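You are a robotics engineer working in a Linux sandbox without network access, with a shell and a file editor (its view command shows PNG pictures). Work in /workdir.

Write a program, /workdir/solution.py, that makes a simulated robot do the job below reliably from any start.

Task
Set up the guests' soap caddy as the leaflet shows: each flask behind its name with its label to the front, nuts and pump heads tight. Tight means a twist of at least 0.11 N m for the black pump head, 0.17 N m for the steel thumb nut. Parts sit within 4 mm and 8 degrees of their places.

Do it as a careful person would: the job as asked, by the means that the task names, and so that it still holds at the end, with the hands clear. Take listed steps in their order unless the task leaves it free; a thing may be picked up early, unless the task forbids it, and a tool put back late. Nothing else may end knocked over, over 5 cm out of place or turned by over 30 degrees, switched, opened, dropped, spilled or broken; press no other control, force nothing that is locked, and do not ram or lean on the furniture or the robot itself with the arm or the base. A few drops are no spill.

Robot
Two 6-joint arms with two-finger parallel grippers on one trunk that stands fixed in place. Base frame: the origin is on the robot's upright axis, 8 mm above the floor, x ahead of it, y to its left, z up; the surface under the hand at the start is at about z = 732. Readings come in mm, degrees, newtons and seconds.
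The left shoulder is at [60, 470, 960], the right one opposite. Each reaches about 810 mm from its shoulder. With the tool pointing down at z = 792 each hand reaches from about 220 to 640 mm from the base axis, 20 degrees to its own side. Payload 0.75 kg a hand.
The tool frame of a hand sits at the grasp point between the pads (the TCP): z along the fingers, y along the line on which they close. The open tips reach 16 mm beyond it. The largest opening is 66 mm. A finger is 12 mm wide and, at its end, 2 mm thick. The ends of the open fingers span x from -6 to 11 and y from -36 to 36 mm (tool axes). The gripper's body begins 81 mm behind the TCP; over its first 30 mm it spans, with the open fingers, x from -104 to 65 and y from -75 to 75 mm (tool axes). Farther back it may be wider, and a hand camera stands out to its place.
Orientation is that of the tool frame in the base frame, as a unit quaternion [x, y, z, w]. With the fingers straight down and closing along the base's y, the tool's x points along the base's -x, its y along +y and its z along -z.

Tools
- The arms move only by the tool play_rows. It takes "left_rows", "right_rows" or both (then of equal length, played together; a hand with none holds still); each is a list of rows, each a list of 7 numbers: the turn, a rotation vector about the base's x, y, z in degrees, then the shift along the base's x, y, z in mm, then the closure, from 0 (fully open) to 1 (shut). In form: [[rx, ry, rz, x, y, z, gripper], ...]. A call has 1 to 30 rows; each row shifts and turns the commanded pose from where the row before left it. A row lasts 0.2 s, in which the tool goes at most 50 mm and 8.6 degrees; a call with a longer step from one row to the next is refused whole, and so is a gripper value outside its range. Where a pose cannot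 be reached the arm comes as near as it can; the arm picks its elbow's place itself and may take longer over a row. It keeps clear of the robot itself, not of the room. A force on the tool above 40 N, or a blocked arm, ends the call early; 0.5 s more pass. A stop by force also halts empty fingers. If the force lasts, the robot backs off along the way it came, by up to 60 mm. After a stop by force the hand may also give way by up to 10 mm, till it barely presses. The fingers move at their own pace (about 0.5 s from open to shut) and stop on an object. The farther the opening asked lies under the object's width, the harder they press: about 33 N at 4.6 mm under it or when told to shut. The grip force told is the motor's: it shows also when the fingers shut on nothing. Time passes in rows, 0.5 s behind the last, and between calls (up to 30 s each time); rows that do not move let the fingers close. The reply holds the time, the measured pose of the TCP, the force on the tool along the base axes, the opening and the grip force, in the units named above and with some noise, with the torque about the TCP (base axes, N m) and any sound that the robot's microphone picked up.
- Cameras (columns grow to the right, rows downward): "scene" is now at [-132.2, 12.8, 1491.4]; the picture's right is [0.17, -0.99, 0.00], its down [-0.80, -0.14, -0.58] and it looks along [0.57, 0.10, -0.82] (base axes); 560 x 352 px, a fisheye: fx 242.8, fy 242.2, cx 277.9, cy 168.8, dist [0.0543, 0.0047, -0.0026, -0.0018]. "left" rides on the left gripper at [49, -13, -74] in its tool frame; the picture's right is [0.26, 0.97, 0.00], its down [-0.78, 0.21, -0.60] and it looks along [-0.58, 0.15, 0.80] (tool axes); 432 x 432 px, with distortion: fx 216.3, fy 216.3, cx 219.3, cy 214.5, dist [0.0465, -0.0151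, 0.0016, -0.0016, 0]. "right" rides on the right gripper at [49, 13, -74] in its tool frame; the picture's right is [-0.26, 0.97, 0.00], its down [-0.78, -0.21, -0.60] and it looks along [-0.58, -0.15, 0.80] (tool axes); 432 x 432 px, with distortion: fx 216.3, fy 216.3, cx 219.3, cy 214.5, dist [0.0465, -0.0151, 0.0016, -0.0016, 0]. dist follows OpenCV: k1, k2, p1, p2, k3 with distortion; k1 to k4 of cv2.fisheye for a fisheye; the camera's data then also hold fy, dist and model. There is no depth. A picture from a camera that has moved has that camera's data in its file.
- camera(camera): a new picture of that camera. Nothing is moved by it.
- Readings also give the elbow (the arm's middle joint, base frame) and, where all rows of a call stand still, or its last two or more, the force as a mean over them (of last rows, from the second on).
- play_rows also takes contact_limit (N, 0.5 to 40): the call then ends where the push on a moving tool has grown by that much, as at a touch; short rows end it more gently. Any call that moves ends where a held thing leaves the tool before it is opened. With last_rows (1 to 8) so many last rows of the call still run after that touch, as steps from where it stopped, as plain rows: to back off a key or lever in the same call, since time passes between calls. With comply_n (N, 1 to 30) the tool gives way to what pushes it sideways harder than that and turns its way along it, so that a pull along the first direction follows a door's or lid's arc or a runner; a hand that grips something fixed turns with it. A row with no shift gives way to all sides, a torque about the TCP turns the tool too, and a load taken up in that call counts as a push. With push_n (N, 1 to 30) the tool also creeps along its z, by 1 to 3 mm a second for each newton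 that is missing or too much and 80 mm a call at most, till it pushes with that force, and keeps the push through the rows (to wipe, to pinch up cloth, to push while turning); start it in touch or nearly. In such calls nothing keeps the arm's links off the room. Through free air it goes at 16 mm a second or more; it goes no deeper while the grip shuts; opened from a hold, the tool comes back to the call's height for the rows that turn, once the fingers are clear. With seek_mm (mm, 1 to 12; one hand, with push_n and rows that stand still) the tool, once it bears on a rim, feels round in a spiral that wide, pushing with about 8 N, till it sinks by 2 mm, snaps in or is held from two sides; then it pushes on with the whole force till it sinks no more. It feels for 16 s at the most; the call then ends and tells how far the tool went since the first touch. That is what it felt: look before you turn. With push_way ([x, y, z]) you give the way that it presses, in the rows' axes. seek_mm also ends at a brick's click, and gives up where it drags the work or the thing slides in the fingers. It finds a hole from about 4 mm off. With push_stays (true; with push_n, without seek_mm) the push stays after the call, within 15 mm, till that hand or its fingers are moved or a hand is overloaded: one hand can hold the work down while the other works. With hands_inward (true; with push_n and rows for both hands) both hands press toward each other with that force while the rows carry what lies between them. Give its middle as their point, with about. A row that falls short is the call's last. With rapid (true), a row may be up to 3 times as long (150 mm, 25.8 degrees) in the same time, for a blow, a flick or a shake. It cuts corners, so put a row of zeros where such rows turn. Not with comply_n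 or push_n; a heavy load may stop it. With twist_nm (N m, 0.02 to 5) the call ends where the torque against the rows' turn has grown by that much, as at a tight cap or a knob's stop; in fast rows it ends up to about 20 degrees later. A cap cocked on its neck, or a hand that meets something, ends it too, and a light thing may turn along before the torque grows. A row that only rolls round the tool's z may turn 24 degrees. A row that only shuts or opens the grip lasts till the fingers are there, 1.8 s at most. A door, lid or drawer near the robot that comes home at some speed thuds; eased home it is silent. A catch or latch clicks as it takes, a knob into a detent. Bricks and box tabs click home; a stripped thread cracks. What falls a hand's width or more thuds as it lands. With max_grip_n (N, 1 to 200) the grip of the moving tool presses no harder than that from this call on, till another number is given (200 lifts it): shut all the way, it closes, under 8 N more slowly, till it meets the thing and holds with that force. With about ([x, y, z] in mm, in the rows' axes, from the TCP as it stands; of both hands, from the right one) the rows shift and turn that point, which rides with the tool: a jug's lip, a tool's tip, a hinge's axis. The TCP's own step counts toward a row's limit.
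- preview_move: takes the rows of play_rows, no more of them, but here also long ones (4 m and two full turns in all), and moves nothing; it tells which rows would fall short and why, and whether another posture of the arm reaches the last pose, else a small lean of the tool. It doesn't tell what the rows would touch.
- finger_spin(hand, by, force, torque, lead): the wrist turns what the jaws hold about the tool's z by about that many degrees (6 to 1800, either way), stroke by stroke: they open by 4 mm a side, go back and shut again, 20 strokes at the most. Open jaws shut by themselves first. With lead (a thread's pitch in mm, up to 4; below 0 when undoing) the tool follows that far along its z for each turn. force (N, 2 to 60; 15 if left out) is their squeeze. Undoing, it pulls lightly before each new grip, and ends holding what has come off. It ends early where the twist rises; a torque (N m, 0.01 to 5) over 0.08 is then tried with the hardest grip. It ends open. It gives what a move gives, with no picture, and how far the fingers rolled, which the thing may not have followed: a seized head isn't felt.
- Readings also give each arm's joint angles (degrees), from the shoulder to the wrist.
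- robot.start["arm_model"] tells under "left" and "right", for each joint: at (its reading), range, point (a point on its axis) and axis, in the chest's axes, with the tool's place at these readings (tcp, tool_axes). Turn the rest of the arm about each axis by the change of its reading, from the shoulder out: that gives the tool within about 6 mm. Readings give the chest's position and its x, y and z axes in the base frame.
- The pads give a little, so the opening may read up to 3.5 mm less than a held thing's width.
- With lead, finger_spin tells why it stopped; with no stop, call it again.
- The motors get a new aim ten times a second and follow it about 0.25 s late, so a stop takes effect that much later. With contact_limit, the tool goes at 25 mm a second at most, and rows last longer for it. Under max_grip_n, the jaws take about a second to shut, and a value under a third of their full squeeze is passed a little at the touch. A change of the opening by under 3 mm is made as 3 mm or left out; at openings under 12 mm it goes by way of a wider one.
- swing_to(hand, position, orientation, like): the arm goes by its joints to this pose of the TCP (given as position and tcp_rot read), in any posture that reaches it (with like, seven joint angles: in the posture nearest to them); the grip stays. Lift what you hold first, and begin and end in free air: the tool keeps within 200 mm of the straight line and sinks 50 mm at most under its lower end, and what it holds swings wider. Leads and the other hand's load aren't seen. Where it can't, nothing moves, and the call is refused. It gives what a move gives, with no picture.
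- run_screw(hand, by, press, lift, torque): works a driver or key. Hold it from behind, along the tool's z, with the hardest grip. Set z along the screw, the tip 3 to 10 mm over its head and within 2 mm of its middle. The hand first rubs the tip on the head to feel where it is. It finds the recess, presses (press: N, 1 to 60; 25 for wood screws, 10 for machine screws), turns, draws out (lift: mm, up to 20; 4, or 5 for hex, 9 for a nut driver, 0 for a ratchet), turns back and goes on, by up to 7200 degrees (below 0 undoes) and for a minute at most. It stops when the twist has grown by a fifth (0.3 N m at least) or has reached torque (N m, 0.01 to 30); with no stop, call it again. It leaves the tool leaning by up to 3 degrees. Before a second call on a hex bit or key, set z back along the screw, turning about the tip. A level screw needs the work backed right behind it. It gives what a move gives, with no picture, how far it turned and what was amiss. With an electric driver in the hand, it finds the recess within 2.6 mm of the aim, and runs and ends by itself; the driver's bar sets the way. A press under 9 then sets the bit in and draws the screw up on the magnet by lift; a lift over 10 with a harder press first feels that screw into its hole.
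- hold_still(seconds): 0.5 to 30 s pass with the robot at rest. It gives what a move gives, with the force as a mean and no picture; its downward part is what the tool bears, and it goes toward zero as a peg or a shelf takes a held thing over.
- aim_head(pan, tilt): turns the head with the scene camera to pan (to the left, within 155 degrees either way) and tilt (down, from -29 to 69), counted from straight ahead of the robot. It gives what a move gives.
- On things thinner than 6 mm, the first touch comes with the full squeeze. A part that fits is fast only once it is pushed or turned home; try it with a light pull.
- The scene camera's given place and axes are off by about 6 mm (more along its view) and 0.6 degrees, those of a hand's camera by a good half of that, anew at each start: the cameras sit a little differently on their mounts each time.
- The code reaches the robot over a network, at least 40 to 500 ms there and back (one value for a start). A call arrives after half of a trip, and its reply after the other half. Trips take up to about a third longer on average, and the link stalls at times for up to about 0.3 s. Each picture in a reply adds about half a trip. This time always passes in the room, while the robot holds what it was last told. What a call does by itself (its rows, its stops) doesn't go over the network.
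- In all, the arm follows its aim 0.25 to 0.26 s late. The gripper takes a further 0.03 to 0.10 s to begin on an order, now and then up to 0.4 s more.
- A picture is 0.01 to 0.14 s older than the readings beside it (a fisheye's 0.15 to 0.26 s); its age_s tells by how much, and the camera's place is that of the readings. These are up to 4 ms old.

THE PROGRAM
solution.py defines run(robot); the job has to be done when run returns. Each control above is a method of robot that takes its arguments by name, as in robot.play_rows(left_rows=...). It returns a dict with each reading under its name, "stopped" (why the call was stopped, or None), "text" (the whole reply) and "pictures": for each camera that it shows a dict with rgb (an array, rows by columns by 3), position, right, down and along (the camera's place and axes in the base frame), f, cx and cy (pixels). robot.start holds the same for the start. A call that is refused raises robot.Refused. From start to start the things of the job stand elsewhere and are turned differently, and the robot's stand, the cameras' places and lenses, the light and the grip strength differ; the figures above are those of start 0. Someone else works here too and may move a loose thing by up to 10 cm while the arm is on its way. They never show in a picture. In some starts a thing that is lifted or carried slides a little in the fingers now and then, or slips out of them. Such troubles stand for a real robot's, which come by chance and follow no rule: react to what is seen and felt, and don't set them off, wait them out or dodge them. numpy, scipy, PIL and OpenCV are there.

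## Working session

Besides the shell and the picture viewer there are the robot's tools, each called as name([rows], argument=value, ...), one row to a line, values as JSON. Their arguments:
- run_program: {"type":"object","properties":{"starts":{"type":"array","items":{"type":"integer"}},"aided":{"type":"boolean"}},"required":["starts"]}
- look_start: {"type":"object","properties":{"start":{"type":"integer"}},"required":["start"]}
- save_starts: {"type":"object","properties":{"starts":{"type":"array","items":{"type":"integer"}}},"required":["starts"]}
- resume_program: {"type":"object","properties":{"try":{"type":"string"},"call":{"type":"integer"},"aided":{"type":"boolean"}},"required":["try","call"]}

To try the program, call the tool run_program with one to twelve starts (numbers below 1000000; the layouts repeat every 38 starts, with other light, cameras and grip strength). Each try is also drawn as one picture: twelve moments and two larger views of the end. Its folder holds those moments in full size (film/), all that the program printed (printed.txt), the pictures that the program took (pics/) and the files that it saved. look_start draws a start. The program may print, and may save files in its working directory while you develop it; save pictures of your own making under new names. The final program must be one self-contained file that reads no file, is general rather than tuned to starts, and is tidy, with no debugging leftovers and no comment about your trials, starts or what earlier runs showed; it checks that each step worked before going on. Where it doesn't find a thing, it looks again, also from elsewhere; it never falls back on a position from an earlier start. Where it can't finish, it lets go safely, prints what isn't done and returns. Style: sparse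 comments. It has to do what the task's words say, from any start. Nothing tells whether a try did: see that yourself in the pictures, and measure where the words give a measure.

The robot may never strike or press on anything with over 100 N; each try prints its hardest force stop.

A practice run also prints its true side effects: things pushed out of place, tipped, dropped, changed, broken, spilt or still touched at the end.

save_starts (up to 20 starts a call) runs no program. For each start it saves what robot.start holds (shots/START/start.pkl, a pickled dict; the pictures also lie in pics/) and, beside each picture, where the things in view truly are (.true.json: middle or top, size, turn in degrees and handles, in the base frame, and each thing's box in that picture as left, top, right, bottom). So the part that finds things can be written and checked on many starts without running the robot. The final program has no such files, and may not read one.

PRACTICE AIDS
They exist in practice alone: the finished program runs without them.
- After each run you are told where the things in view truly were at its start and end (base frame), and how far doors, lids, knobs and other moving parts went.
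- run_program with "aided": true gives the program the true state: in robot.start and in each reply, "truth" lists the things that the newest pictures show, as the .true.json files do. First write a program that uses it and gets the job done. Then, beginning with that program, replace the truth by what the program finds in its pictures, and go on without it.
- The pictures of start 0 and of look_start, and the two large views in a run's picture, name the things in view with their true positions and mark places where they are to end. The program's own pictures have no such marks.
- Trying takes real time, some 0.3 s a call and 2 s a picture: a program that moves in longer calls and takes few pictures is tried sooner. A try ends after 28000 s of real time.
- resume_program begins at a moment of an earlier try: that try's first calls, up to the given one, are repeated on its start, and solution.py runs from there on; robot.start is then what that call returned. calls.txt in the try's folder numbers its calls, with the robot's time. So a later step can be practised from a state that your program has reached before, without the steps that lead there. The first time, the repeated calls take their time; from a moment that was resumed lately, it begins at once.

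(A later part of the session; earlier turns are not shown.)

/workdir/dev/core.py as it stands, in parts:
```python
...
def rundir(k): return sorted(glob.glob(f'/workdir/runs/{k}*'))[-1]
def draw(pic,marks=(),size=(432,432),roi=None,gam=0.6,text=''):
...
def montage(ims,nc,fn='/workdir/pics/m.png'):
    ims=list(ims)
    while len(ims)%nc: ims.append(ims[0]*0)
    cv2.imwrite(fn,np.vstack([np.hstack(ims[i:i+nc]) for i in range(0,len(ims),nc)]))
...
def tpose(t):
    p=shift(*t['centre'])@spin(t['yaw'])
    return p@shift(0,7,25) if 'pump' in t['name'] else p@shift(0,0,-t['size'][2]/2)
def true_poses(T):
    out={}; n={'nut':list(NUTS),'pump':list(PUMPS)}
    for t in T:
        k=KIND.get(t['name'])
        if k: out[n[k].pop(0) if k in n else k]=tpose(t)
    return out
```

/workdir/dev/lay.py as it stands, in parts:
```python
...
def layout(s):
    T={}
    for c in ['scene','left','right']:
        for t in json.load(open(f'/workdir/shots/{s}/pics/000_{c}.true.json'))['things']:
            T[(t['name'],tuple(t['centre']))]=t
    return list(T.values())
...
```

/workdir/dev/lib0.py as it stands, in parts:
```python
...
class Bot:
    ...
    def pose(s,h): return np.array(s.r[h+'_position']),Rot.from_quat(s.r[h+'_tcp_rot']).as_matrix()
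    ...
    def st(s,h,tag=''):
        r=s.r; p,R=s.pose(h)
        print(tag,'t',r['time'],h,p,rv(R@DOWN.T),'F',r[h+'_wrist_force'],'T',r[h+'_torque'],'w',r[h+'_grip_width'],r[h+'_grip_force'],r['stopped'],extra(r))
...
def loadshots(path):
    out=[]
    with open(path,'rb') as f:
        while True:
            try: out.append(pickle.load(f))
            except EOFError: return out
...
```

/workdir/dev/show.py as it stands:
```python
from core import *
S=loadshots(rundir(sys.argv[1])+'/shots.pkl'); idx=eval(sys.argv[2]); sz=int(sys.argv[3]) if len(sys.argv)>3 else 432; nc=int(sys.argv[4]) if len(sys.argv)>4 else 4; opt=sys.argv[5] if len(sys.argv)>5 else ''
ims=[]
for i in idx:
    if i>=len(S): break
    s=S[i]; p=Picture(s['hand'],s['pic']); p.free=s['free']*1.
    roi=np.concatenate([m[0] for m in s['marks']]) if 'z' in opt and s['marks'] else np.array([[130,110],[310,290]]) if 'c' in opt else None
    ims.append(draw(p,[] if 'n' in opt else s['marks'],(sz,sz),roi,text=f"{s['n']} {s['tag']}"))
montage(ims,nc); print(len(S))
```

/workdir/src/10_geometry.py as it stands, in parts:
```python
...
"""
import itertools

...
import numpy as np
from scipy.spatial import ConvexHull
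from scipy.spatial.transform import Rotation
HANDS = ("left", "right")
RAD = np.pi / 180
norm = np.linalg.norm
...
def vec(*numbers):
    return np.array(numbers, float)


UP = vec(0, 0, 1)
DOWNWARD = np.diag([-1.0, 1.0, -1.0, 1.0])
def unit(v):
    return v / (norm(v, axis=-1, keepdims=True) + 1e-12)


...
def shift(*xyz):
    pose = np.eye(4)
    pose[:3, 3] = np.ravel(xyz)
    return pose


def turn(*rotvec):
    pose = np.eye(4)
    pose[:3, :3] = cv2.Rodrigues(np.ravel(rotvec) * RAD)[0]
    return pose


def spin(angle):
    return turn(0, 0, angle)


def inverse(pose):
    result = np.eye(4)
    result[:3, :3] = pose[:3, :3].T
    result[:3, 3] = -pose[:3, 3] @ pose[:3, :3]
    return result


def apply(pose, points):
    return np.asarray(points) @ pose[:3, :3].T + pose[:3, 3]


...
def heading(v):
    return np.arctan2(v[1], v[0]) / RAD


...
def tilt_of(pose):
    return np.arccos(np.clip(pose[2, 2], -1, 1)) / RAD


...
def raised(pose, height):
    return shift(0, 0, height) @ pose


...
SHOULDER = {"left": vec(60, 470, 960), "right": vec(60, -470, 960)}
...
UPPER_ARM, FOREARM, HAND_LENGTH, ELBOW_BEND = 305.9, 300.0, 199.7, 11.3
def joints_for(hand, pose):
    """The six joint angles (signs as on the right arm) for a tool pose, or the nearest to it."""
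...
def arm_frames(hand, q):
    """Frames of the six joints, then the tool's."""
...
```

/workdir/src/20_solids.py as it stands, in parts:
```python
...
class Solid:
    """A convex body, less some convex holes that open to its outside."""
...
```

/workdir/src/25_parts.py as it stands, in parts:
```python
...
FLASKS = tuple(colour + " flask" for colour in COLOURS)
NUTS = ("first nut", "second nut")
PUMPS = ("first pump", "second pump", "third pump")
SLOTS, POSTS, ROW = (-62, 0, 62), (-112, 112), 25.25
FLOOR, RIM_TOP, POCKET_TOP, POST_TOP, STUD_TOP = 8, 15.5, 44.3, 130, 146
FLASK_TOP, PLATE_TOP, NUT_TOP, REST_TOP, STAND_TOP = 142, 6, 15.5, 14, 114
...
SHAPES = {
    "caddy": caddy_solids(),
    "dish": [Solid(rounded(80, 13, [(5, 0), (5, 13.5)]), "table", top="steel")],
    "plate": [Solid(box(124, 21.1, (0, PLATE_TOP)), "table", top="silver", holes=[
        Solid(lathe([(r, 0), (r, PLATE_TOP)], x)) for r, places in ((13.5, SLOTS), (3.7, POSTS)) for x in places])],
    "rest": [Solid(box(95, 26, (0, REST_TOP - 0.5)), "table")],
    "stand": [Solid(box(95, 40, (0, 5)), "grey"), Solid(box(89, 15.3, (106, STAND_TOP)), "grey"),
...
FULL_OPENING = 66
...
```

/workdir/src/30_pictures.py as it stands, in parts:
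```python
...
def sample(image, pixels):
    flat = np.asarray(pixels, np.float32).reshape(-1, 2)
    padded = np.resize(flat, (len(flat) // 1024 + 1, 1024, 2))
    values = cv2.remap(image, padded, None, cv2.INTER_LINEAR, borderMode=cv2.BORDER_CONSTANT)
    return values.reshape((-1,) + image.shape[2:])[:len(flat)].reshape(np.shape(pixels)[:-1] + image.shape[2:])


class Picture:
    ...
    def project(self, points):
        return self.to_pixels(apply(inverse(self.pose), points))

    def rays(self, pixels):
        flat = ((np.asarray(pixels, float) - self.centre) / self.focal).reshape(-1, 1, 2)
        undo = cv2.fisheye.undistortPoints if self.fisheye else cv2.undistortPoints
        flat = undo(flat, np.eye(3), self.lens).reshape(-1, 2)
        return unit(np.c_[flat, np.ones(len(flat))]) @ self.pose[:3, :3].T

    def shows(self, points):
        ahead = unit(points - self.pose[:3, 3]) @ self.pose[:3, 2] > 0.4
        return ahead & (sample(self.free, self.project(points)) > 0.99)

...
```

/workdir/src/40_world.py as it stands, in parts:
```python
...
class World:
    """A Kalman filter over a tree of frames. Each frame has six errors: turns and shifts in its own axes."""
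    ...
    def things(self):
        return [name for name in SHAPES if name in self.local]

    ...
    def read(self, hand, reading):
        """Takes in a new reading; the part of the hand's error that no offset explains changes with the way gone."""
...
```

```bash
cd /workdir && head -16 runs/020_start13/printed.txt | cut -c1-200; cd dev; timeout 100 python show.py 020 "[0,3,6,7]" 432 4 n
```

```text
#0 [6] scene  caddy 0.68/509/1.4 e[-0.8 -1.1 -3.5 -5.2] | teal flask 0.67/136/1.2 e[ 1.3  0.9  0.8 -5.2] | pink flask 0.70/138/1.5 e[-0.2  0.9  1.5 -5.2] | orange flask 0.70/132/1.2 e[ 1.4  2.2  1.  -
#1 [8] right  caddy 0.57/1671/1.4 e[-1.  -0.7 -2.8 -2.5] | plate 0.82/458/1.3 e[-0.6 -1.9  0.  -2.5] 0.2s
#2 [10] right  caddy 0.59/1283/0.9 e[-0.9 -0.5 -2.9 -1.6] | plate 0.82/502/1.6 e[-0.4 -2.  -0.7 -1.6] 0.1s
90 260 every row is in reach
90 240 every row is in reach
90 220 right hand would fall short: row 11, 12, 13 (row 11: the arm would meet the robot's body; short by 11.0 mm and 0.0 degrees; no clear posture reaches the last pose from he
90 200 right hand would fall short: row 10, 11, 12, 13 (row 10: the arm would meet the robot's body; short by 16.0 mm and 0.0 degrees; no clear posture reaches the last pose fro
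90 180 right hand would fall short: row 10, 11, 12, 13 (row 10: the arm would meet the robot's body; short by 16.0 mm and 0.0 degrees; no clear posture reaches the last pose fro
#3 [12] right  caddy 0.73/1044/1.2 e[-1.  -0.8 -2.7 -1.8] | plate 0.81/438/2.0 e[-0.4 -1.8 -0.2 -1.9] 0.1s
175 260 every row is in reach
175 240 every row is in reach
175 220 every row is in reach
175 200 right hand would fall short: row 12, 13 (row 12: the arm would meet the robot's body; short by 11.0 mm and 0.0 degrees; no clear posture reaches the last pose from here; 
175 180 right hand would fall short: row 10, 11, 12, 13 (row 10: the arm would meet the robot's body; short by 15.0 mm and 0.0 degrees; no clear posture reaches the last pose fro
#4 [14] right  caddy 0.61/918/0.8 e[-1.  -0.8 -2.8 -2.1] | plate 0.83/180/1.0 e[-0.5 -1.8 -0.1 -2.2] 0.1s
0 260 every row is in reach
8
```

View /workdir/pics/m.png

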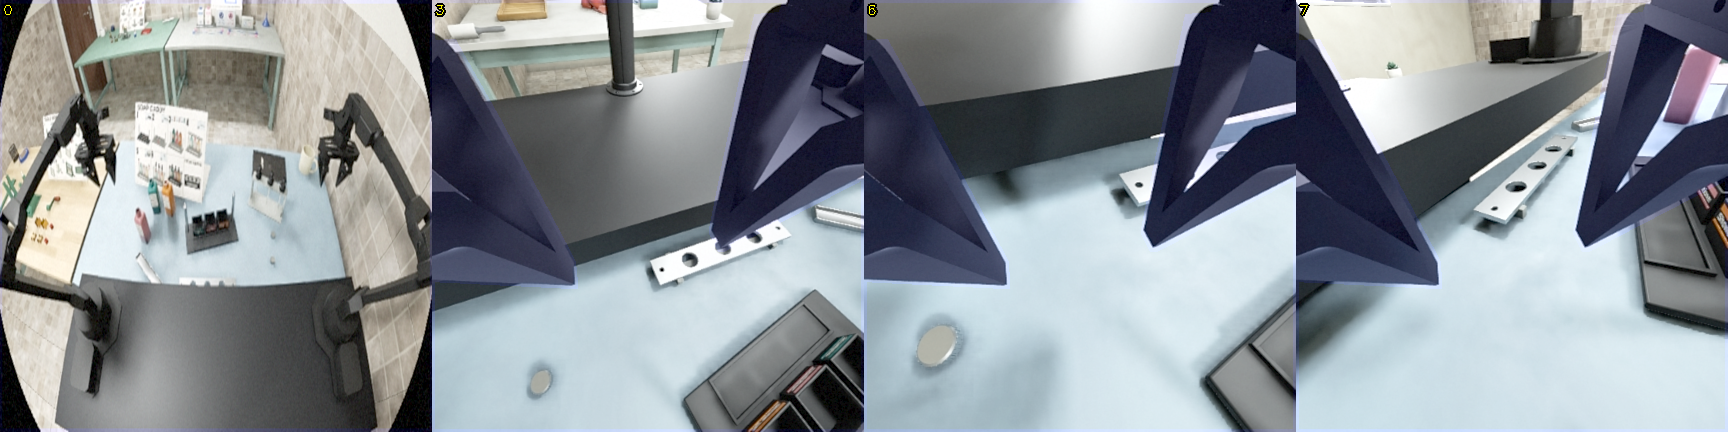

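```bash
cd /workdir/dev && cat > t9.py <<'E'
from core import *
S=loadshots(rundir('020')+'/shots.pkl')
def ray(i,px):
    p=Picture(S[i]['hand'],S[i]['pic']); p.pose=S[i]['pose']
    px=np.array(px,float); px=431-px if i else px*[560/432,352/432]
    return p.pose[:3,3],p.rays([px])[0]
for name,obs in dict(top=[(0,(216,284)),(3,(148,246)),(3,(270,215)),(6,(40,102)),(6,(270,68)),(7,(100,148)),(7,(250,78))],bottom=[(3,(150,268)),(3,(270,236)),(6,(110,175)),(6,(250,146)),(7,(120,205)),(7,(240,128))]).items():
    A=[];b=[]
    for i,px in obs:
        e,r=ray(i,px); n=unit(vec(r[2],-r[0])); A.append(n); b.append(n@e[[0,2]])
    x=np.linalg.lstsq(A,b,rcond=None)[0]; print(name,x,np.array(A)@x-b)
from lay import layout
for s in (6,15,17,32,35,37):
    L=layout(s); st=[t for t in L if 'stand' in t['name']]
    for t in L:
        if t['tilt']: print(s,{k:v for k,v in t.items() if k not in('box','name')}, st and (apply(inverse(tpose(st[0])),t['centre']),st[0]['yaw']))
E
timeout 100 python t9.py
```

```text
top [181.1 834.9] [-8.9  2.8 11.6 -4.3 -3.7  0.1 -4. ]
bottom [199.5 792.3] [-5.9  4.8  0.7  3.  -4.3  1.7]
6 {'centre': [536.0, -393.0, 754.0], 'size': [32.0, 46.0, 146.0], 'yaw': -100.0, 'tilt': 99, 'foot_top_z': [721.0, 788.0]} (array([ 86.8, -18.2,  20. ]), -71.0)
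15 {'centre': [643.0, -356.0, 762.0], 'size': [32.0, 46.0, 146.0], 'yaw': -172.0, 'tilt': 99, 'foot_top_z': [730.0, 795.0]} []
17 {'centre': [517.0, -328.0, 769.0], 'size': [32.0, 46.0, 146.0], 'yaw': 114.0, 'tilt': 99, 'foot_top_z': [736.0, 803.0]} (array([ 68.6, -35.3,  26. ]), -94.0)
32 {'centre': [569.0, -258.0, 746.0], 'size': [32.0, 46.0, 146.0], 'yaw': -88.0, 'tilt': 90, 'foot_top_z': [722.0, 770.0]} (array([ 84.5, -25. ,  13. ]), -86.0)
35 {'centre': [331.0, -277.0, 765.0], 'size': [32.0, 46.0, 146.0], 'yaw': 73.0, 'tilt': 99, 'foot_top_z': [732.0, 798.0]} (array([  3.2, -32.5,  26. ]), -123.0)
37 {'centre': [479.0, -371.0, 765.0], 'size': [32.0, 46.0, 146.0], 'yaw': -178.0, 'tilt': 102, 'foot_top_z': [728.0, 803.0]} (array([ 15.2, -35.8,  23. ]), -95.0)
```

```bash
cd /workdir/dev && cat > t9.py <<'E'
from core import *
S=loadshots(rundir('020')+'/shots.pkl')
ims=[]; pics=[]
for i in (0,2,3,6,7):
    p=Picture(S[i]['hand'],S[i]['pic']); p.pose=S[i]['pose']; p.free=S[i]['free'].astype(np.float32); pics.append(p)
Y=np.arange(-500,500,5.)
X,Z=np.arange(100,200,1.),np.arange(780,940,1.)
sc=np.zeros((len(Z),len(X)))
for p in pics:
    g=np.hypot(p.slopes[0][...,0],p.slopes[1][...,0]); g=(g/(g+.02)).astype(np.float32)
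    P=np.stack(np.meshgrid(X,Z,Y),-1)[...,[0,2,1]]
    v=p.shows(P); sc+=(sample(g,p.project(P))*v).sum(-1)/(v.sum(-1)+3)
m=(sc==cv2.dilate(sc,np.ones((15,15)))); B=sorted([(sc[i,j],X[j],Z[i]) for i,j in zip(*np.nonzero(m))])[::-1][:4]; print(np.array(B))
for p in pics[1:]:
    mk=[]
    for _,x,z in B[:2]:
        P=np.c_[Y*0+x,Y,Y*0+z]; P=P[p.shows(P)]; mk.append((p.project(P),np.ones(len(P))))
    ims.append(draw(p,mk,(360,360)))
montage(ims,4)
E
timeout 100 python t9.py
```

```text
[[  3.6 174.  833. ]
 [  3.3 193.  784. ]
 [  2.6 187.  795. ]
 [  2.4 199.  843. ]]
```

View /workdir/pics/m.png

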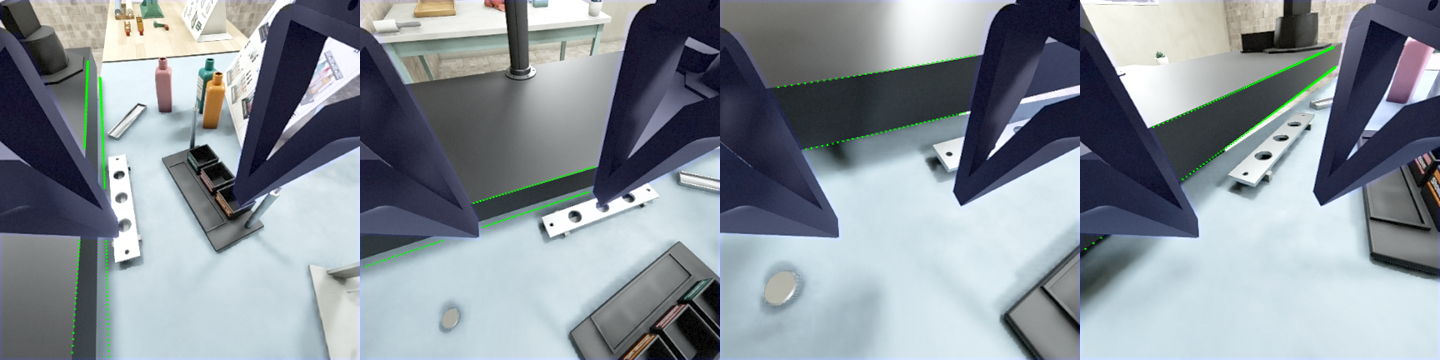

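```bash
cd /workdir && python - <<'E'
p='src/25_parts.py'; s=open(p).read()
s=s.replace('''[Solid(box(95, 26, (0, REST_TOP - 0.5)), "table")]''','''[Solid(box((x - 5, x + 5), 26, (0, REST_TOP - 0.5)), "table") for x in (-90, 90)]''')
s=s.replace("8, 15.5, 44.3, 130, 146","8, 15.5, 44.3, 130.5, 146")
open(p,'w').write(s)
E
cat > src/45_room.py <<'E'
# ---------------------------------------------------------------- room to move

JOINT_LOW, JOINT_HIGH = vec(-150, -95, 30, -165, 15, -169), vec(150, 67, 165, 165, 122, 169)
BLOCKED = 1e3


def strain(joints):
    """A cost that grows near the joints' limits."""
    margin = np.minimum(joints - JOINT_LOW, JOINT_HIGH - joints)
    return BLOCKED if margin.min() < 0 else np.sum(np.maximum(1 - margin / vec(5, 6, 14, 10, 10, 6), 0) ** 2)


def surface_points(solids, spacing=5):
    rng, points = np.random.default_rng(0), []
    for solid in solids:
        hull = ConvexHull(solid.points)
        found = [np.linspace(a, b, int(norm(a - b) / 2) + 2) for a, b in solid.ends]
        for corners in solid.points[hull.simplices]:
            area = norm(np.cross(corners[1] - corners[0], corners[2] - corners[0])) / 2
            found.append(rng.dirichlet((1, 1, 1), int(area / spacing ** 2)) @ corners)
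        found = np.concatenate(found)
        for hole in solid.holes:
            found = found[(found @ hole.planes[:, :3].T + hole.planes[:, 3]).max(1) > 0.01]
        points.append(found[np.unique(np.round(found / spacing), axis=0, return_index=True)[1]])
    return np.concatenate(points)


class Bulk:
    """Convex pieces in the tool's frame, each with the distance that it should keep from things."""

    def __init__(self, opening, load=None):
        pieces = [(box(22, 75, (-108, -79)), 16), (box((-38, 24), 27, (-230, -81)), 16),
                  (box((-106, -35), 23, (-135, -100)), 16),
                  (np.r_[box((20, 65), 28, (-111, -81)), box((42, 56), 22, (-72,))], 14)]
        for side in (-1, 1):
            tip, joint = box((-2, 9), (0, 2), (16,)), box((-6.5, 11.5), (1.5, 6.5), (3,))
            knuckle = box((-22, 21), (6, 25), (-40,))
            for points, want in ((np.r_[tip, joint], 2), (np.r_[joint, knuckle], 6),
                                 (np.r_[knuckle, box(27.5, (7, 26.5), (-79, -50))], 10)):
                pieces.append(((points + [0, opening / 2, 0]) * [1, side, 1], want))
        if load is not None:
            pieces.append((load, 12))
        planes = [np.unique(ConvexHull(points).equations.round(4), axis=0) for points, _ in pieces]
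        self.planes = np.array([np.resize(k, (max(map(len, planes)), 4)) for k in planes], np.float32)
        self.corners = np.array([np.resize(points, (12, 3)) for points, _ in pieces])
        self.want = vec(*[want for _, want in pieces])


def arm_points(hand, tool):
    frames = arm_frames(hand, joints_for(hand, tool))
    return np.r_[apply(tool, HAND_POINTS), apply(frames[2], FOREARM_POINTS)]


POINTS = {name: surface_points(solids) for name, solids in SHAPES.items()}
CORNERS = {name: box(*zip(points.min(0), points.max(0))) for name, points in POINTS.items()}
HAND_POINTS = surface_points([Solid(box((-120, 80), 90, (-240, -60))), Solid(box(40, 70, (-60, 35)))], 14)
FOREARM_POINTS = surface_points([Solid(box(60, 60, (-40, FOREARM)))], 20)
PLATFORM = [Solid(box((-200, 172), 560, (780, 835)))]
PLATFORM_POINTS = surface_points([Solid(box((140, 172), 560, (780, 835)))], 8)


class Room:
    """What a hand has to keep clear of."""

    def __init__(self, world, without=(), more=()):
        clouds = [apply(world.pose(name), POINTS[name]) for name in world.things() if name not in without]
        points = np.concatenate([PLATFORM_POINTS, *clouds, *more])
        self.points = points[np.argsort(points[:, 2])].astype(np.float32)
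        self.heights, self.floor = self.points[:, 2].copy(), world.pose("table")[2, 3]

    def gaps(self, bulk, tool):
        corners = apply(tool, bulk.corners)
        gaps = corners[..., 2].min(1) - self.floor
        near = self.points[np.searchsorted(self.heights, np.float32(self.floor + gaps.min() - 40)):]
        low, high = corners.min((0, 1)) - 40, corners.max((0, 1)) + 40
        near = near[(near[:, 1] > low[1]) & (near[:, 1] < high[1]) & (near[:, 0] > low[0]) & (near[:, 0] < high[0])]
        planes = (bulk.planes @ inverse(tool)).astype(np.float32)
        return np.minimum(gaps, (planes[..., :3] @ near.T + planes[..., 3:]).max(1).min(1, initial=40))

    def crowding(self, bulk, tool, extra=0):
        gaps = self.gaps(bulk, tool)
        return BLOCKED if gaps.min() < 0 else np.sum(np.maximum(1 - gaps / (bulk.want + extra), 0) ** 2) * 3


def within_reach(hand, tool):
    """The tool pose, drawn toward the shoulder if it is too far."""
    wrist = tool[:3, 3] - tool[:3, 2] * HAND_LENGTH - SHOULDER[hand]
    excess = norm(wrist[:2]) - np.sqrt(max(592 ** 2 - wrist[2] ** 2, 1))
    return shift(*(-max(excess, 0) * unit(wrist[:2])), 0) @ tool


def route(room, bulk, hand, start, goal):
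    """Joint angles along a clear way between two tool poses, by a lazily checked road map; None if there is none."""
    rng, scale = np.random.default_rng(0), vec(9, 9, 6, 3.5, 3.5, 1.6)
    nodes = [joints_for(hand, start), joints_for(hand, goal)]
    vias = [raised(end, height) for end in (start, goal) for height in (30, 70, 120, 180, 250)]
    vias += [end @ shift(0, 0, -back) for end in (start, goal) for back in (40, 100)]
    for share in np.clip(rng.uniform(-0.3, 1.3, 50), 0, 1):
        between = arm_frames(hand, nodes[0] + share * (nodes[1] - nodes[0]))[-1]
        vias.append(shift(rng.uniform((-130, -80, 0), (50, 80, 240))) @ between)
    nodes += [q for q in (joints_for(hand, within_reach(hand, via)) for via in vias) if strain(q) < BLOCKED]
    nodes = np.array(nodes)
    lengths = norm((nodes[:, None] - nodes) * scale, axis=2)
    tight = np.array([0, 0] + [room.crowding(bulk, arm_frames(hand, q)[-1], 18) for q in nodes[2:]])
    costs, checked = lengths + 40 + 30 * (tight[:, None] + tight), {}

    def between(i, j, stride):
        return np.linspace(nodes[i], nodes[j], int(lengths[i, j] / stride) + 2)[1:]

    for _ in range(600):
        before, path = dijkstra(costs, indices=0, return_predecessors=True)[1], [1]
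        while path[0] != 0:
            path.insert(0, before[path[0]])
        edges = list(zip(path, path[1:]))
        fresh = [edge for edge in edges if frozenset(edge) not in checked]
        if not fresh:
            clear = all(checked[frozenset(edge)] < BLOCKED for edge in edges)
            return np.concatenate([between(*edge, 45) for edge in edges]) if clear else None
        (i, j), total = fresh[0], 0
        for q in rng.permutation(between(i, j, 22)[:-1]):
            total += room.crowding(bulk, arm_frames(hand, q)[-1], 18)
            if total >= BLOCKED:
                break
        checked[frozenset((i, j))] = total
        costs[i, j] = costs[j, i] = costs[i, j] + 60 * total
    return None
E
sed -i 's/^from scipy.spatial import ConvexHull/from scipy.sparse.csgraph import dijkstra\nfrom scipy.spatial import ConvexHull/' src/10_geometry.py
sed -i 's/^import itertools/import itertools\nfrom collections import namedtuple/' src/10_geometry.py
cat > src/47_plans.py <<'E'
# ---------------------------------------------------------------- choosing grips

# width: between the pads; spare: how much wider the jaws open; tips: height of the fingertips on the part;
# lift: how far it goes straight up from its seat.
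Handling = namedtuple("Handling", "width spare tips lift")
HANDLING = {"dish": Handling(1.5, 16, 4.5, 18), "flask": Handling(23.5, 20, 124, 46), "plate": Handling(42, 11, -3, 28),
            "nut": Handling(23, 18, 2.5, 22), "pump": Handling(31.5, 16, 2.5, 118)}
Grip = namedtuple("Grip", "hand tool lean")
Strokes = namedtuple("Strokes", "hand lean first last")
LEANS = (0, 10, 20, 30, 38, 45, 50)
PAD = vec(3.5, 0, 8)


def kind(name):
    return name.split()[-1]


def hold_at(point, bearing, lean):
    """A tool pose that points toward the bearing as it leans, with its lowest fingertip corner level with the point."""
    rise = (16 - PAD[2]) * np.cos(lean * RAD) + 5.5 * abs(np.sin(lean * RAD))
    return shift(point + rise * UP) @ spin(bearing) @ turn(0, -lean, 0) @ DOWNWARD @ shift(-PAD)


def ways_to_hold(name, upright):
    """Tool poses in the part's frame, with their leans and costs."""
    tips, leans = HANDLING[kind(name)].tips, LEANS + (-10, -20, -30, -38)
    if name == "dish":
        for x, y, bearing, lean in itertools.product((-35, 0, 35), (-17.3, 17.3), (0, 180), leans):
            yield hold_at(vec(x, y, tips), bearing, lean), lean, (lean / 40) ** 2 + abs(x) / 15
    elif name == "plate":
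        for x, aslant, bearing, lean in itertools.product((-20, 0, 20), (-20, -14, -8, 0, 8, 14, 20), (0, 180), leans):
            slanted = shift(x, 0, 3) @ turn(aslant, 0, 0) @ shift(0, 0, -3 - 0.27 * abs(aslant))
            yield slanted @ hold_at(tips * UP, bearing, lean), lean, (lean / 40) ** 2 + abs(x) / 5 + abs(aslant) / 6
    else:
        for bearing, lean in itertools.product(range(0, 360, 15), leans if upright else range(-120, 121, 10)):
            tool = hold_at(tips * UP, bearing, 0) @ shift(PAD) @ turn(0, -lean, 0) @ shift(-PAD)
            yield hold_at(tips * UP, bearing, lean) if upright else tool, lean, (min(abs(lean), 60) / 40) ** 2 + (lean < 0) / 2


class Planner:
    """Finds a grip that takes a part from where it lies to one of its places, or else to a place in between."""

    def __init__(self, world, name):
        self.world, self.name, self.handling = world, name, HANDLING[kind(name)]
        self.room, self.bulk = Room(world, [name]), Bulk(self.handling.width + self.handling.spare)
        pose = world.pose(name)
        self.upright = tilt_of(pose) < 25 or kind(name) not in ("flask", "pump")
        lift = self.handling.lift if kind(name) == "pump" and self.upright or world.parent[name] != "table" else 25
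        self.first = self.grips(pose, lift, self.upright)

    def cost(self, hand, tool, lift):
        total = strain(joints_for(hand, tool))
        if total < BLOCKED:
            total += strain(joints_for(hand, raised(tool, lift)))
        for height in (0, 25):
            if total < BLOCKED:
                total += self.room.crowding(self.bulk, raised(tool, height))
        return total

    def grips(self, pose, lift, upright=True):
        found = []
        for tool, lean, cost in ways_to_hold(self.name, upright):
            if kind(self.name) in ("flask", "pump"):
                own = apply(inverse(tool), POINTS[self.name])
                gap = (self.bulk.planes[..., :3] @ own.T + self.bulk.planes[..., 3:]).max(1).min()
                cost += BLOCKED * (gap < 2 or kind(self.name) == "pump" and abs(tool[1, 1]) > 0.55)
            for hand in HANDS * int(cost < BLOCKED):
                found.append((cost + self.cost(hand, pose @ tool, lift), Grip(hand, tool, lean)))
        return sorted((k for k in found if k[0] < BLOCKED), key=lambda k: k[0])

    def direct(self, places):
        """places(grip) lists the poses in which that grip may leave the part. Gives cost, grip and pose."""
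        best = (BLOCKED, None, None)
        for cost, grip in self.first:
            for place in places(grip) if cost < best[0] else ():
                total = cost + self.cost(grip.hand, place @ grip.tool, self.handling.lift)
                best = min(best, (total, grip, place), key=lambda k: k[0])
        return best

    def by_way_of(self, stops, places):
        lift = self.handling.lift if kind(self.name) == "pump" else 25
        last = [(cost + min((self.cost(hand, place @ tool, self.handling.lift) for place in places(Grip(hand, tool, lean))),
                            default=BLOCKED), Grip(hand, tool, lean))
                for tool, lean, cost in ways_to_hold(self.name, True) for hand in HANDS
                if kind(self.name) != "pump" or abs(tool[1, 1]) < 0.3]
        last = sorted((k for k in last if k[0] < BLOCKED), key=lambda k: k[0])

        def cheapest(grips, stop, bound):
            best = (bound, None)
            for cost, grip in grips[:6] + grips[6::len(grips) // 8 + 1]:
                if cost < best[0]:
                    best = min(best, (cost + self.cost(grip.hand, stop @ grip.tool, lift), grip), key=lambda k: k[0])
            return best

        best = (BLOCKED, None, None)
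        for extra, stop in stops if last and self.first else ():
            if extra + self.first[0][0] + last[0][0] + 0.5 < best[0]:
                there, grip = cheapest(self.first, stop, best[0] - extra - last[0][0])
                onward, other = cheapest(last, stop, best[0] - extra - there) if grip else (BLOCKED, None)
                if other:
                    best = (extra + there + onward, grip, stop)
        return best


def free_spots(world, name):
    """Poses on the bare table, with a cost for those that are close to other things."""
    points = Room(world, [name]).points[:, :2]
    tree, outline = cKDTree(points[::3]), POINTS[name][::7]
    floor, found = world.pose("table")[2, 3], []
    for x, y, yaw in itertools.product(range(260, 520, 35), range(-350, 351, 35), range(0, 360, 45)):
        spot = shift(x, y, floor) @ spin(yaw)
        gap = tree.query(apply(spot, outline)[:, :2], distance_upper_bound=60)[0].min()
        if gap > 18:
            found.append((max(50 - gap, 0) / 15 + abs(y) / 400, spot))
    return sorted(found, key=lambda k: k[0])


def plan_strokes(world, name, seat):
    """Ways to turn a part on the seat (a point), the best first: a hand swings about it through the bearings."""
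    handling, found = HANDLING[kind(name)], []
    room = Room(world, [name])
    bulk = Bulk(FULL_OPENING if kind(name) == "pump" else handling.width + 12)
    for hand, lean in itertools.product(HANDS, LEANS):
        bearings = heading(seat - SHOULDER[hand]) + np.arange(-150, 151, 7.5)
        tools = [hold_at(seat + handling.tips * UP, bearing, lean) for bearing in bearings]
        good = [strain(joints_for(hand, raised(tool, 15))) < 0.6 and room.crowding(bulk, tool) < 2 for tool in tools]
        for usable, run in itertools.groupby(zip(good, bearings), key=lambda k: k[0]):
            run = [bearing for _, bearing in run]
            if usable and run[-1] - run[0] >= 30:
                found.append(Strokes(hand, lean, run[-1], run[0]))
    return sorted(found, key=lambda k: (k.last - k.first) / (1 + (k.lean / 45) ** 2))
E
sed -i 's/^from scipy.spatial import ConvexHull/from scipy.spatial import ConvexHull, cKDTree/' src/10_geometry.py
cat > dev/t_plan.py <<'E'
from core import *
from lay import layout
def mkworld(s):
    w=World(); P=true_poses([t for t in layout(s) if not t['tilt']]); z=P['caddy'][2,3]; w.local['table']=shift(0,0,z)
    for k,p in P.items(): w.place(k,shift(0,0,-z)@p,(.05,.05,2,4,4,.1),'table')
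    return w
if __name__=='__main__':
  for s in eval(sys.argv[1]):
    w=mkworld(s); C=w.pose('caddy'); out=[]; t0=time.time()
    def go(name,locs,tag):
        if name not in w.local: return
        pl=Planner(w,name); places=lambda g:[C@l for l in locs]
        c,g,_=pl.direct(places); t=''
        if c>6:
            stops=free_spots(w,name) if name!='plate' else [(0,w.pose('rest')@shift(0,y,14)) for y in(-16,16)]
            c2,g2,_=pl.by_way_of(stops,places)
            if c2+3<c: c,g,t=c2,g2,'*'
        out.append(f'{tag}{t}:{g.hand[0]}{g.lean}/{c:.0f}' if g else f'{tag}:NONE{len(pl.first)}'); w.place(name,locs[0],np.ones(6),'caddy')
    go('dish',[shift(0,-31.1,8)@spin(y) for y in(0,180)],'D')
    for f,x in list(zip(FLASKS,SLOTS))[::-1]: go(f,[shift(x,ROW,8)],f[0])
    go('plate',[shift(0,ROW,POST_TOP)@spin(y) for y in(0,180)],'PL')
    for n,x,z in [(NUTS[0],-112,137),(NUTS[1],112,137),(PUMPS[1],0,138),(PUMPS[0],-62,138),(PUMPS[2],62,138)]:
        S=plan_strokes(w,n,apply(C,(x,ROW,z))); 
        out.append(f'{kind(n)[0]}{x}:'+','.join(f'{k.hand[0]}{k.lean}/{k.first-k.last:.0f}' for h in HANDS for k in [k for k in S if k.hand==h][:1])); w.place(n,shift(x,ROW,z),np.ones(6),'caddy')
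    print(s,' '.join(out),f'{time.time()-t0:.0f}s',flush=True)
E
cd dev; (timeout 550 python t_plan.py "range(0,19)" > o1.txt &  timeout 550 python t_plan.py "range(19,38)" > o2.txt; wait); cat o1.txt o2.txt
```

```text
0 D*:l0/7 o:l30/1 p:l30/1 t:l38/1 PL:r30/1 n-112:l50/60,r0/300 n112:l20/105 p0:l38/90,r38/90 p-62:r20/98 p62:l30/45 2s
1 D:l-20/2 o:r38/1 p:l38/1 t:l30/1 PL:r-30/4 n-112:l20/120,r20/135 n112:r0/300 p0:l50/90,r0/300 p-62:l30/60,r0/120 p62:r10/120 2s
2 D:l0/0 o:l0/0 p:l0/0 t:l0/0 PL:l10/0 n-112:l0/300 n112:l10/135,r30/90 p0:l0/300,r50/30 p-62:l10/120 p62:l0/120,r38/52 2s
3 D:l-20/0 o:l10/0 p:l0/0 t:l0/0 PL:l0/0 n-112:l0/300 n112:l30/105,r50/90 p0:l0/300,r50/45 p-62:l10/120 p62:l10/98 2s
4 D:l0/0 o:l30/1 p:l10/0 t:l0/0 PL:l-10/0 n-112:l0/300,r50/90 n112:l50/75,r0/300 p0:l20/135,r20/105 p-62:l10/128 p62:l30/45,r20/90 2s
5 D:l20/1 o:r38/1 p:l38/1 t:l30/1 PL:r0/2 n-112:l30/105,r38/90 n112:l50/30,r0/300 p0:l45/90,r0/300 p-62:l38/38,r20/75 p62:r10/120 1s
6 D:l20/0 o:l45/1 p:l30/1 t:l20/0 PL:l-38/1 n-112:l20/150 n112:r20/120 p0:l45/90,r45/90 p-62:l20/68 p62:r30/60 1s
7 D:l20/0 o:l20/0 p:l10/0 t:l0/0 PL:l10/0 n-112:l0/300 n112:l38/90,r50/30 p0:l10/180 p-62:l10/120 p62:l20/45 1s
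8 D:l-20/0 o:l50/2 p:l38/1 t:l30/1 PL:r-10/0 n-112:l20/120,r45/90 n112:r0/300 p0:l50/90,r20/135 p-62:l30/60,r30/38 p62:r10/120 1s
9 D:r20/0 o:l20/0 p:l30/1 t:l45/1 PL:r-10/2 n-112:r0/300 n112:l0/300,r0/300 p0:l38/90,r0/300 p-62:r10/120 p62:l20/98,r0/120 2s
10 D:l0/0 o*:l30/1 p:l10/0 t:l0/0 PL:l10/0 n-112:l0/300 n112:l30/90,r0/300 p0:l10/180,r30/90 p-62:l10/120 p62:l20/45,r10/105 2s
11 D:l-10/1 o:l20/0 p:l0/0 t:l0/0 PL:l0/0 n-112:l0/300 n112:l38/90,r45/90 p0:l0/300,r50/60 p-62:l10/120 p62:l20/82 1s
12 D:l30/1 o:l50/4 p:l38/1 t:l30/1 PL:r-20/0 n-112:l20/120,r50/90 n112:r0/300 p0:l50/90,r20/120 p-62:l30/60,r38/30 p62:r0/112 1s
13 D:l0/0 o:l20/0 p:l10/0 t:l0/0 PL:l0/5 n-112:l0/300,r50/75 n112:l45/90,r0/300 p0:l0/300,r30/120 p-62:l10/120 p62:l20/60,r10/90 2s
14 D:l0/0 o:l30/1 p:l10/0 t:l0/0 PL:l-10/0 n-112:l0/300 n112:l45/90,r20/150 p0:l20/135,r45/90 p-62:l10/120 p62:l30/30,r20/60 1s
15 D:l10/0 o:l45/1 p:l30/1 t:l10/0 PL:l-20/0 n-112:l0/300 n112:l50/30,r30/105 p0:l30/105,r45/90 p-62:l20/120 p62:r38/38 1s
16 D:l0/0 o:l20/1 p:l0/0 t:l0/0 PL:l0/0 n-112:l0/300 n112:l30/90,r0/300 p0:l0/300,r38/105 p-62:l10/120 p62:l20/75,r20/82 2s
17 D:l0/0 o:l30/1 p:l20/0 t:l10/0 PL:l20/0 n-112:l0/300,r50/90 n112:l50/60,r0/300 p0:l30/120,r20/120 p-62:l10/120,r30/30 p62:l38/30,r10/120 2s
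18 D:l20/6 o:l45/1 p:l30/2 t:l20/0 PL:l-30/1 n-112:l0/300 n112:r20/105 p0:l38/90,r45/90 p-62:l20/82 p62:r30/45 1s
19 D:l-30/1 o*:l30/2 p:l38/1 t:l30/1 PL:r-10/0 n-112:l30/90,r50/75 n112:r0/300 p0:l50/75,r20/120 p-62:l38/38,r30/30 p62:r10/128 2s
20 D:l0/0 o:l20/0 p:l0/0 t:l0/0 PL:l0/0 n-112:l0/300 n112:l30/105,r38/90 p0:l0/300 p-62:l10/120 p62:l20/60,r45/45 1s
21 D:l10/0 o:l38/1 p:l30/1 t:l30/1 PL:r-30/1 n-112:l30/105 n112:l50/60,r0/300 p0:l38/90,r38/90 p-62:l38/38 p62:r20/98 1s
22 D:l0/0 o:l20/0 p:l10/0 t:l0/0 PL:l10/0 n-112:l0/300 n112:l38/105,r30/105 p0:l10/180,r50/60 p-62:l10/120 p62:l20/45,r30/45 1s
23 D:l0/0 o:l20/0 p:l0/0 t:l0/0 PL:l0/1 n-112:l0/300 n112:l38/90,r10/150 p0:l0/300,r38/105 p-62:l10/120 p62:l20/68,r20/68 1s
24 D*:l0/1 o:r45/1 p:l50/2 t:l45/1 PL:r0/0 n-112:l50/75,r20/105 n112:r0/300 p0:l50/30,r0/300 p-62:r0/120 p62:r10/128 2s
25 D:l38/1 o*:l10/0 p:l45/1 t:l30/1 PL:r45/1 n-112:l30/120,r50/45 n112:r20/135 p0:l50/75,r38/90 p-62:l30/52 p62:r20/53 2s
26 D:l-20/0 o:l38/2 p:l30/1 t:l30/1 PL:r10/0 n-112:l30/105,r50/90 n112:l50/45,r0/300 p0:l50/105,r10/150 p-62:l38/38,r30/45 p62:r10/120 2s
27 D*:l0/0 o*:l0/0 p*:l20/1 t:l50/2 PL:r-30/1 n-112:l50/60 n112:r0/300 p0:r30/90 p-62: p62:r20/112 2s
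28 D:l20/1 o:l20/0 p:l10/0 t:l10/0 PL:l-20/0 n-112:l0/300 n112:l38/90,r10/180 p0:l20/135,r45/90 p-62:l0/105 p62:r20/82 1s
29 D:l0/0 o:l30/1 p:l20/0 t:l10/0 PL:l20/0 n-112:l0/300 n112:l50/75,r30/90 p0:l30/135,r45/60 p-62:l10/120 p62:r45/45 1s
30 D:l38/1 o*:l0/0 p:l45/1 t:l30/1 PL:l45/1 n-112:l20/120,r38/90 n112:r30/135 p0:l50/60,r30/105 p-62:l38/90 p62:r20/38 1s
31 D:l10/0 o:l10/0 p:l0/0 t:l0/0 PL:l-20/1 n-112:l0/300 n112:l20/105,r0/300 p0:l0/300,r38/90 p-62:l10/120 p62:l10/90,r20/90 2s
32 D:l0/0 o:l20/0 p:l0/0 t:l0/0 PL:l0/0 n-112:l0/300 n112:l30/105,r20/120 p0:l0/300,r50/75 p-62:l10/120 p62:l20/60,r30/68 1s
33 D:r30/1 o:l30/1 p:l20/0 t:l0/0 PL:r-10/0 n-112:l0/300,r45/90 n112:l45/75,r0/300 p0:l20/135,r10/150 p-62:l10/128,r20/37 p62:l30/30,r10/128 2s
34 D:l0/0 o:l20/0 p:l10/0 t:l0/0 PL:l0/1 n-112:l0/300,r50/60 n112:l45/90,r0/300 p0:l10/135,r30/105 p-62:l10/120 p62:l20/38,r10/90 1s
35 D:l10/0 o:l38/1 p:l30/1 t:l20/0 PL:r-30/1 n-112:l20/120 n112:l50/60,r0/300 p0:l38/105,r38/90 p-62:l20/45 p62:r20/90 1s
36 D:l0/0 o:l20/0 p:l10/0 t:l0/0 PL:l-10/0 n-112:l0/300,r50/30 n112:l45/90,r20/135 p0:l10/150,r38/90 p-62:l10/128 p62:l20/45,r20/52 2s
37 D*:l0/1 o*:l38/2 p:l50/2 t:l38/1 PL:r10/0 n-112:l45/90,r45/90 n112:r0/300 p0:l50/45,r10/180 p-62:r20/60 p62:r10/128 2s
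```

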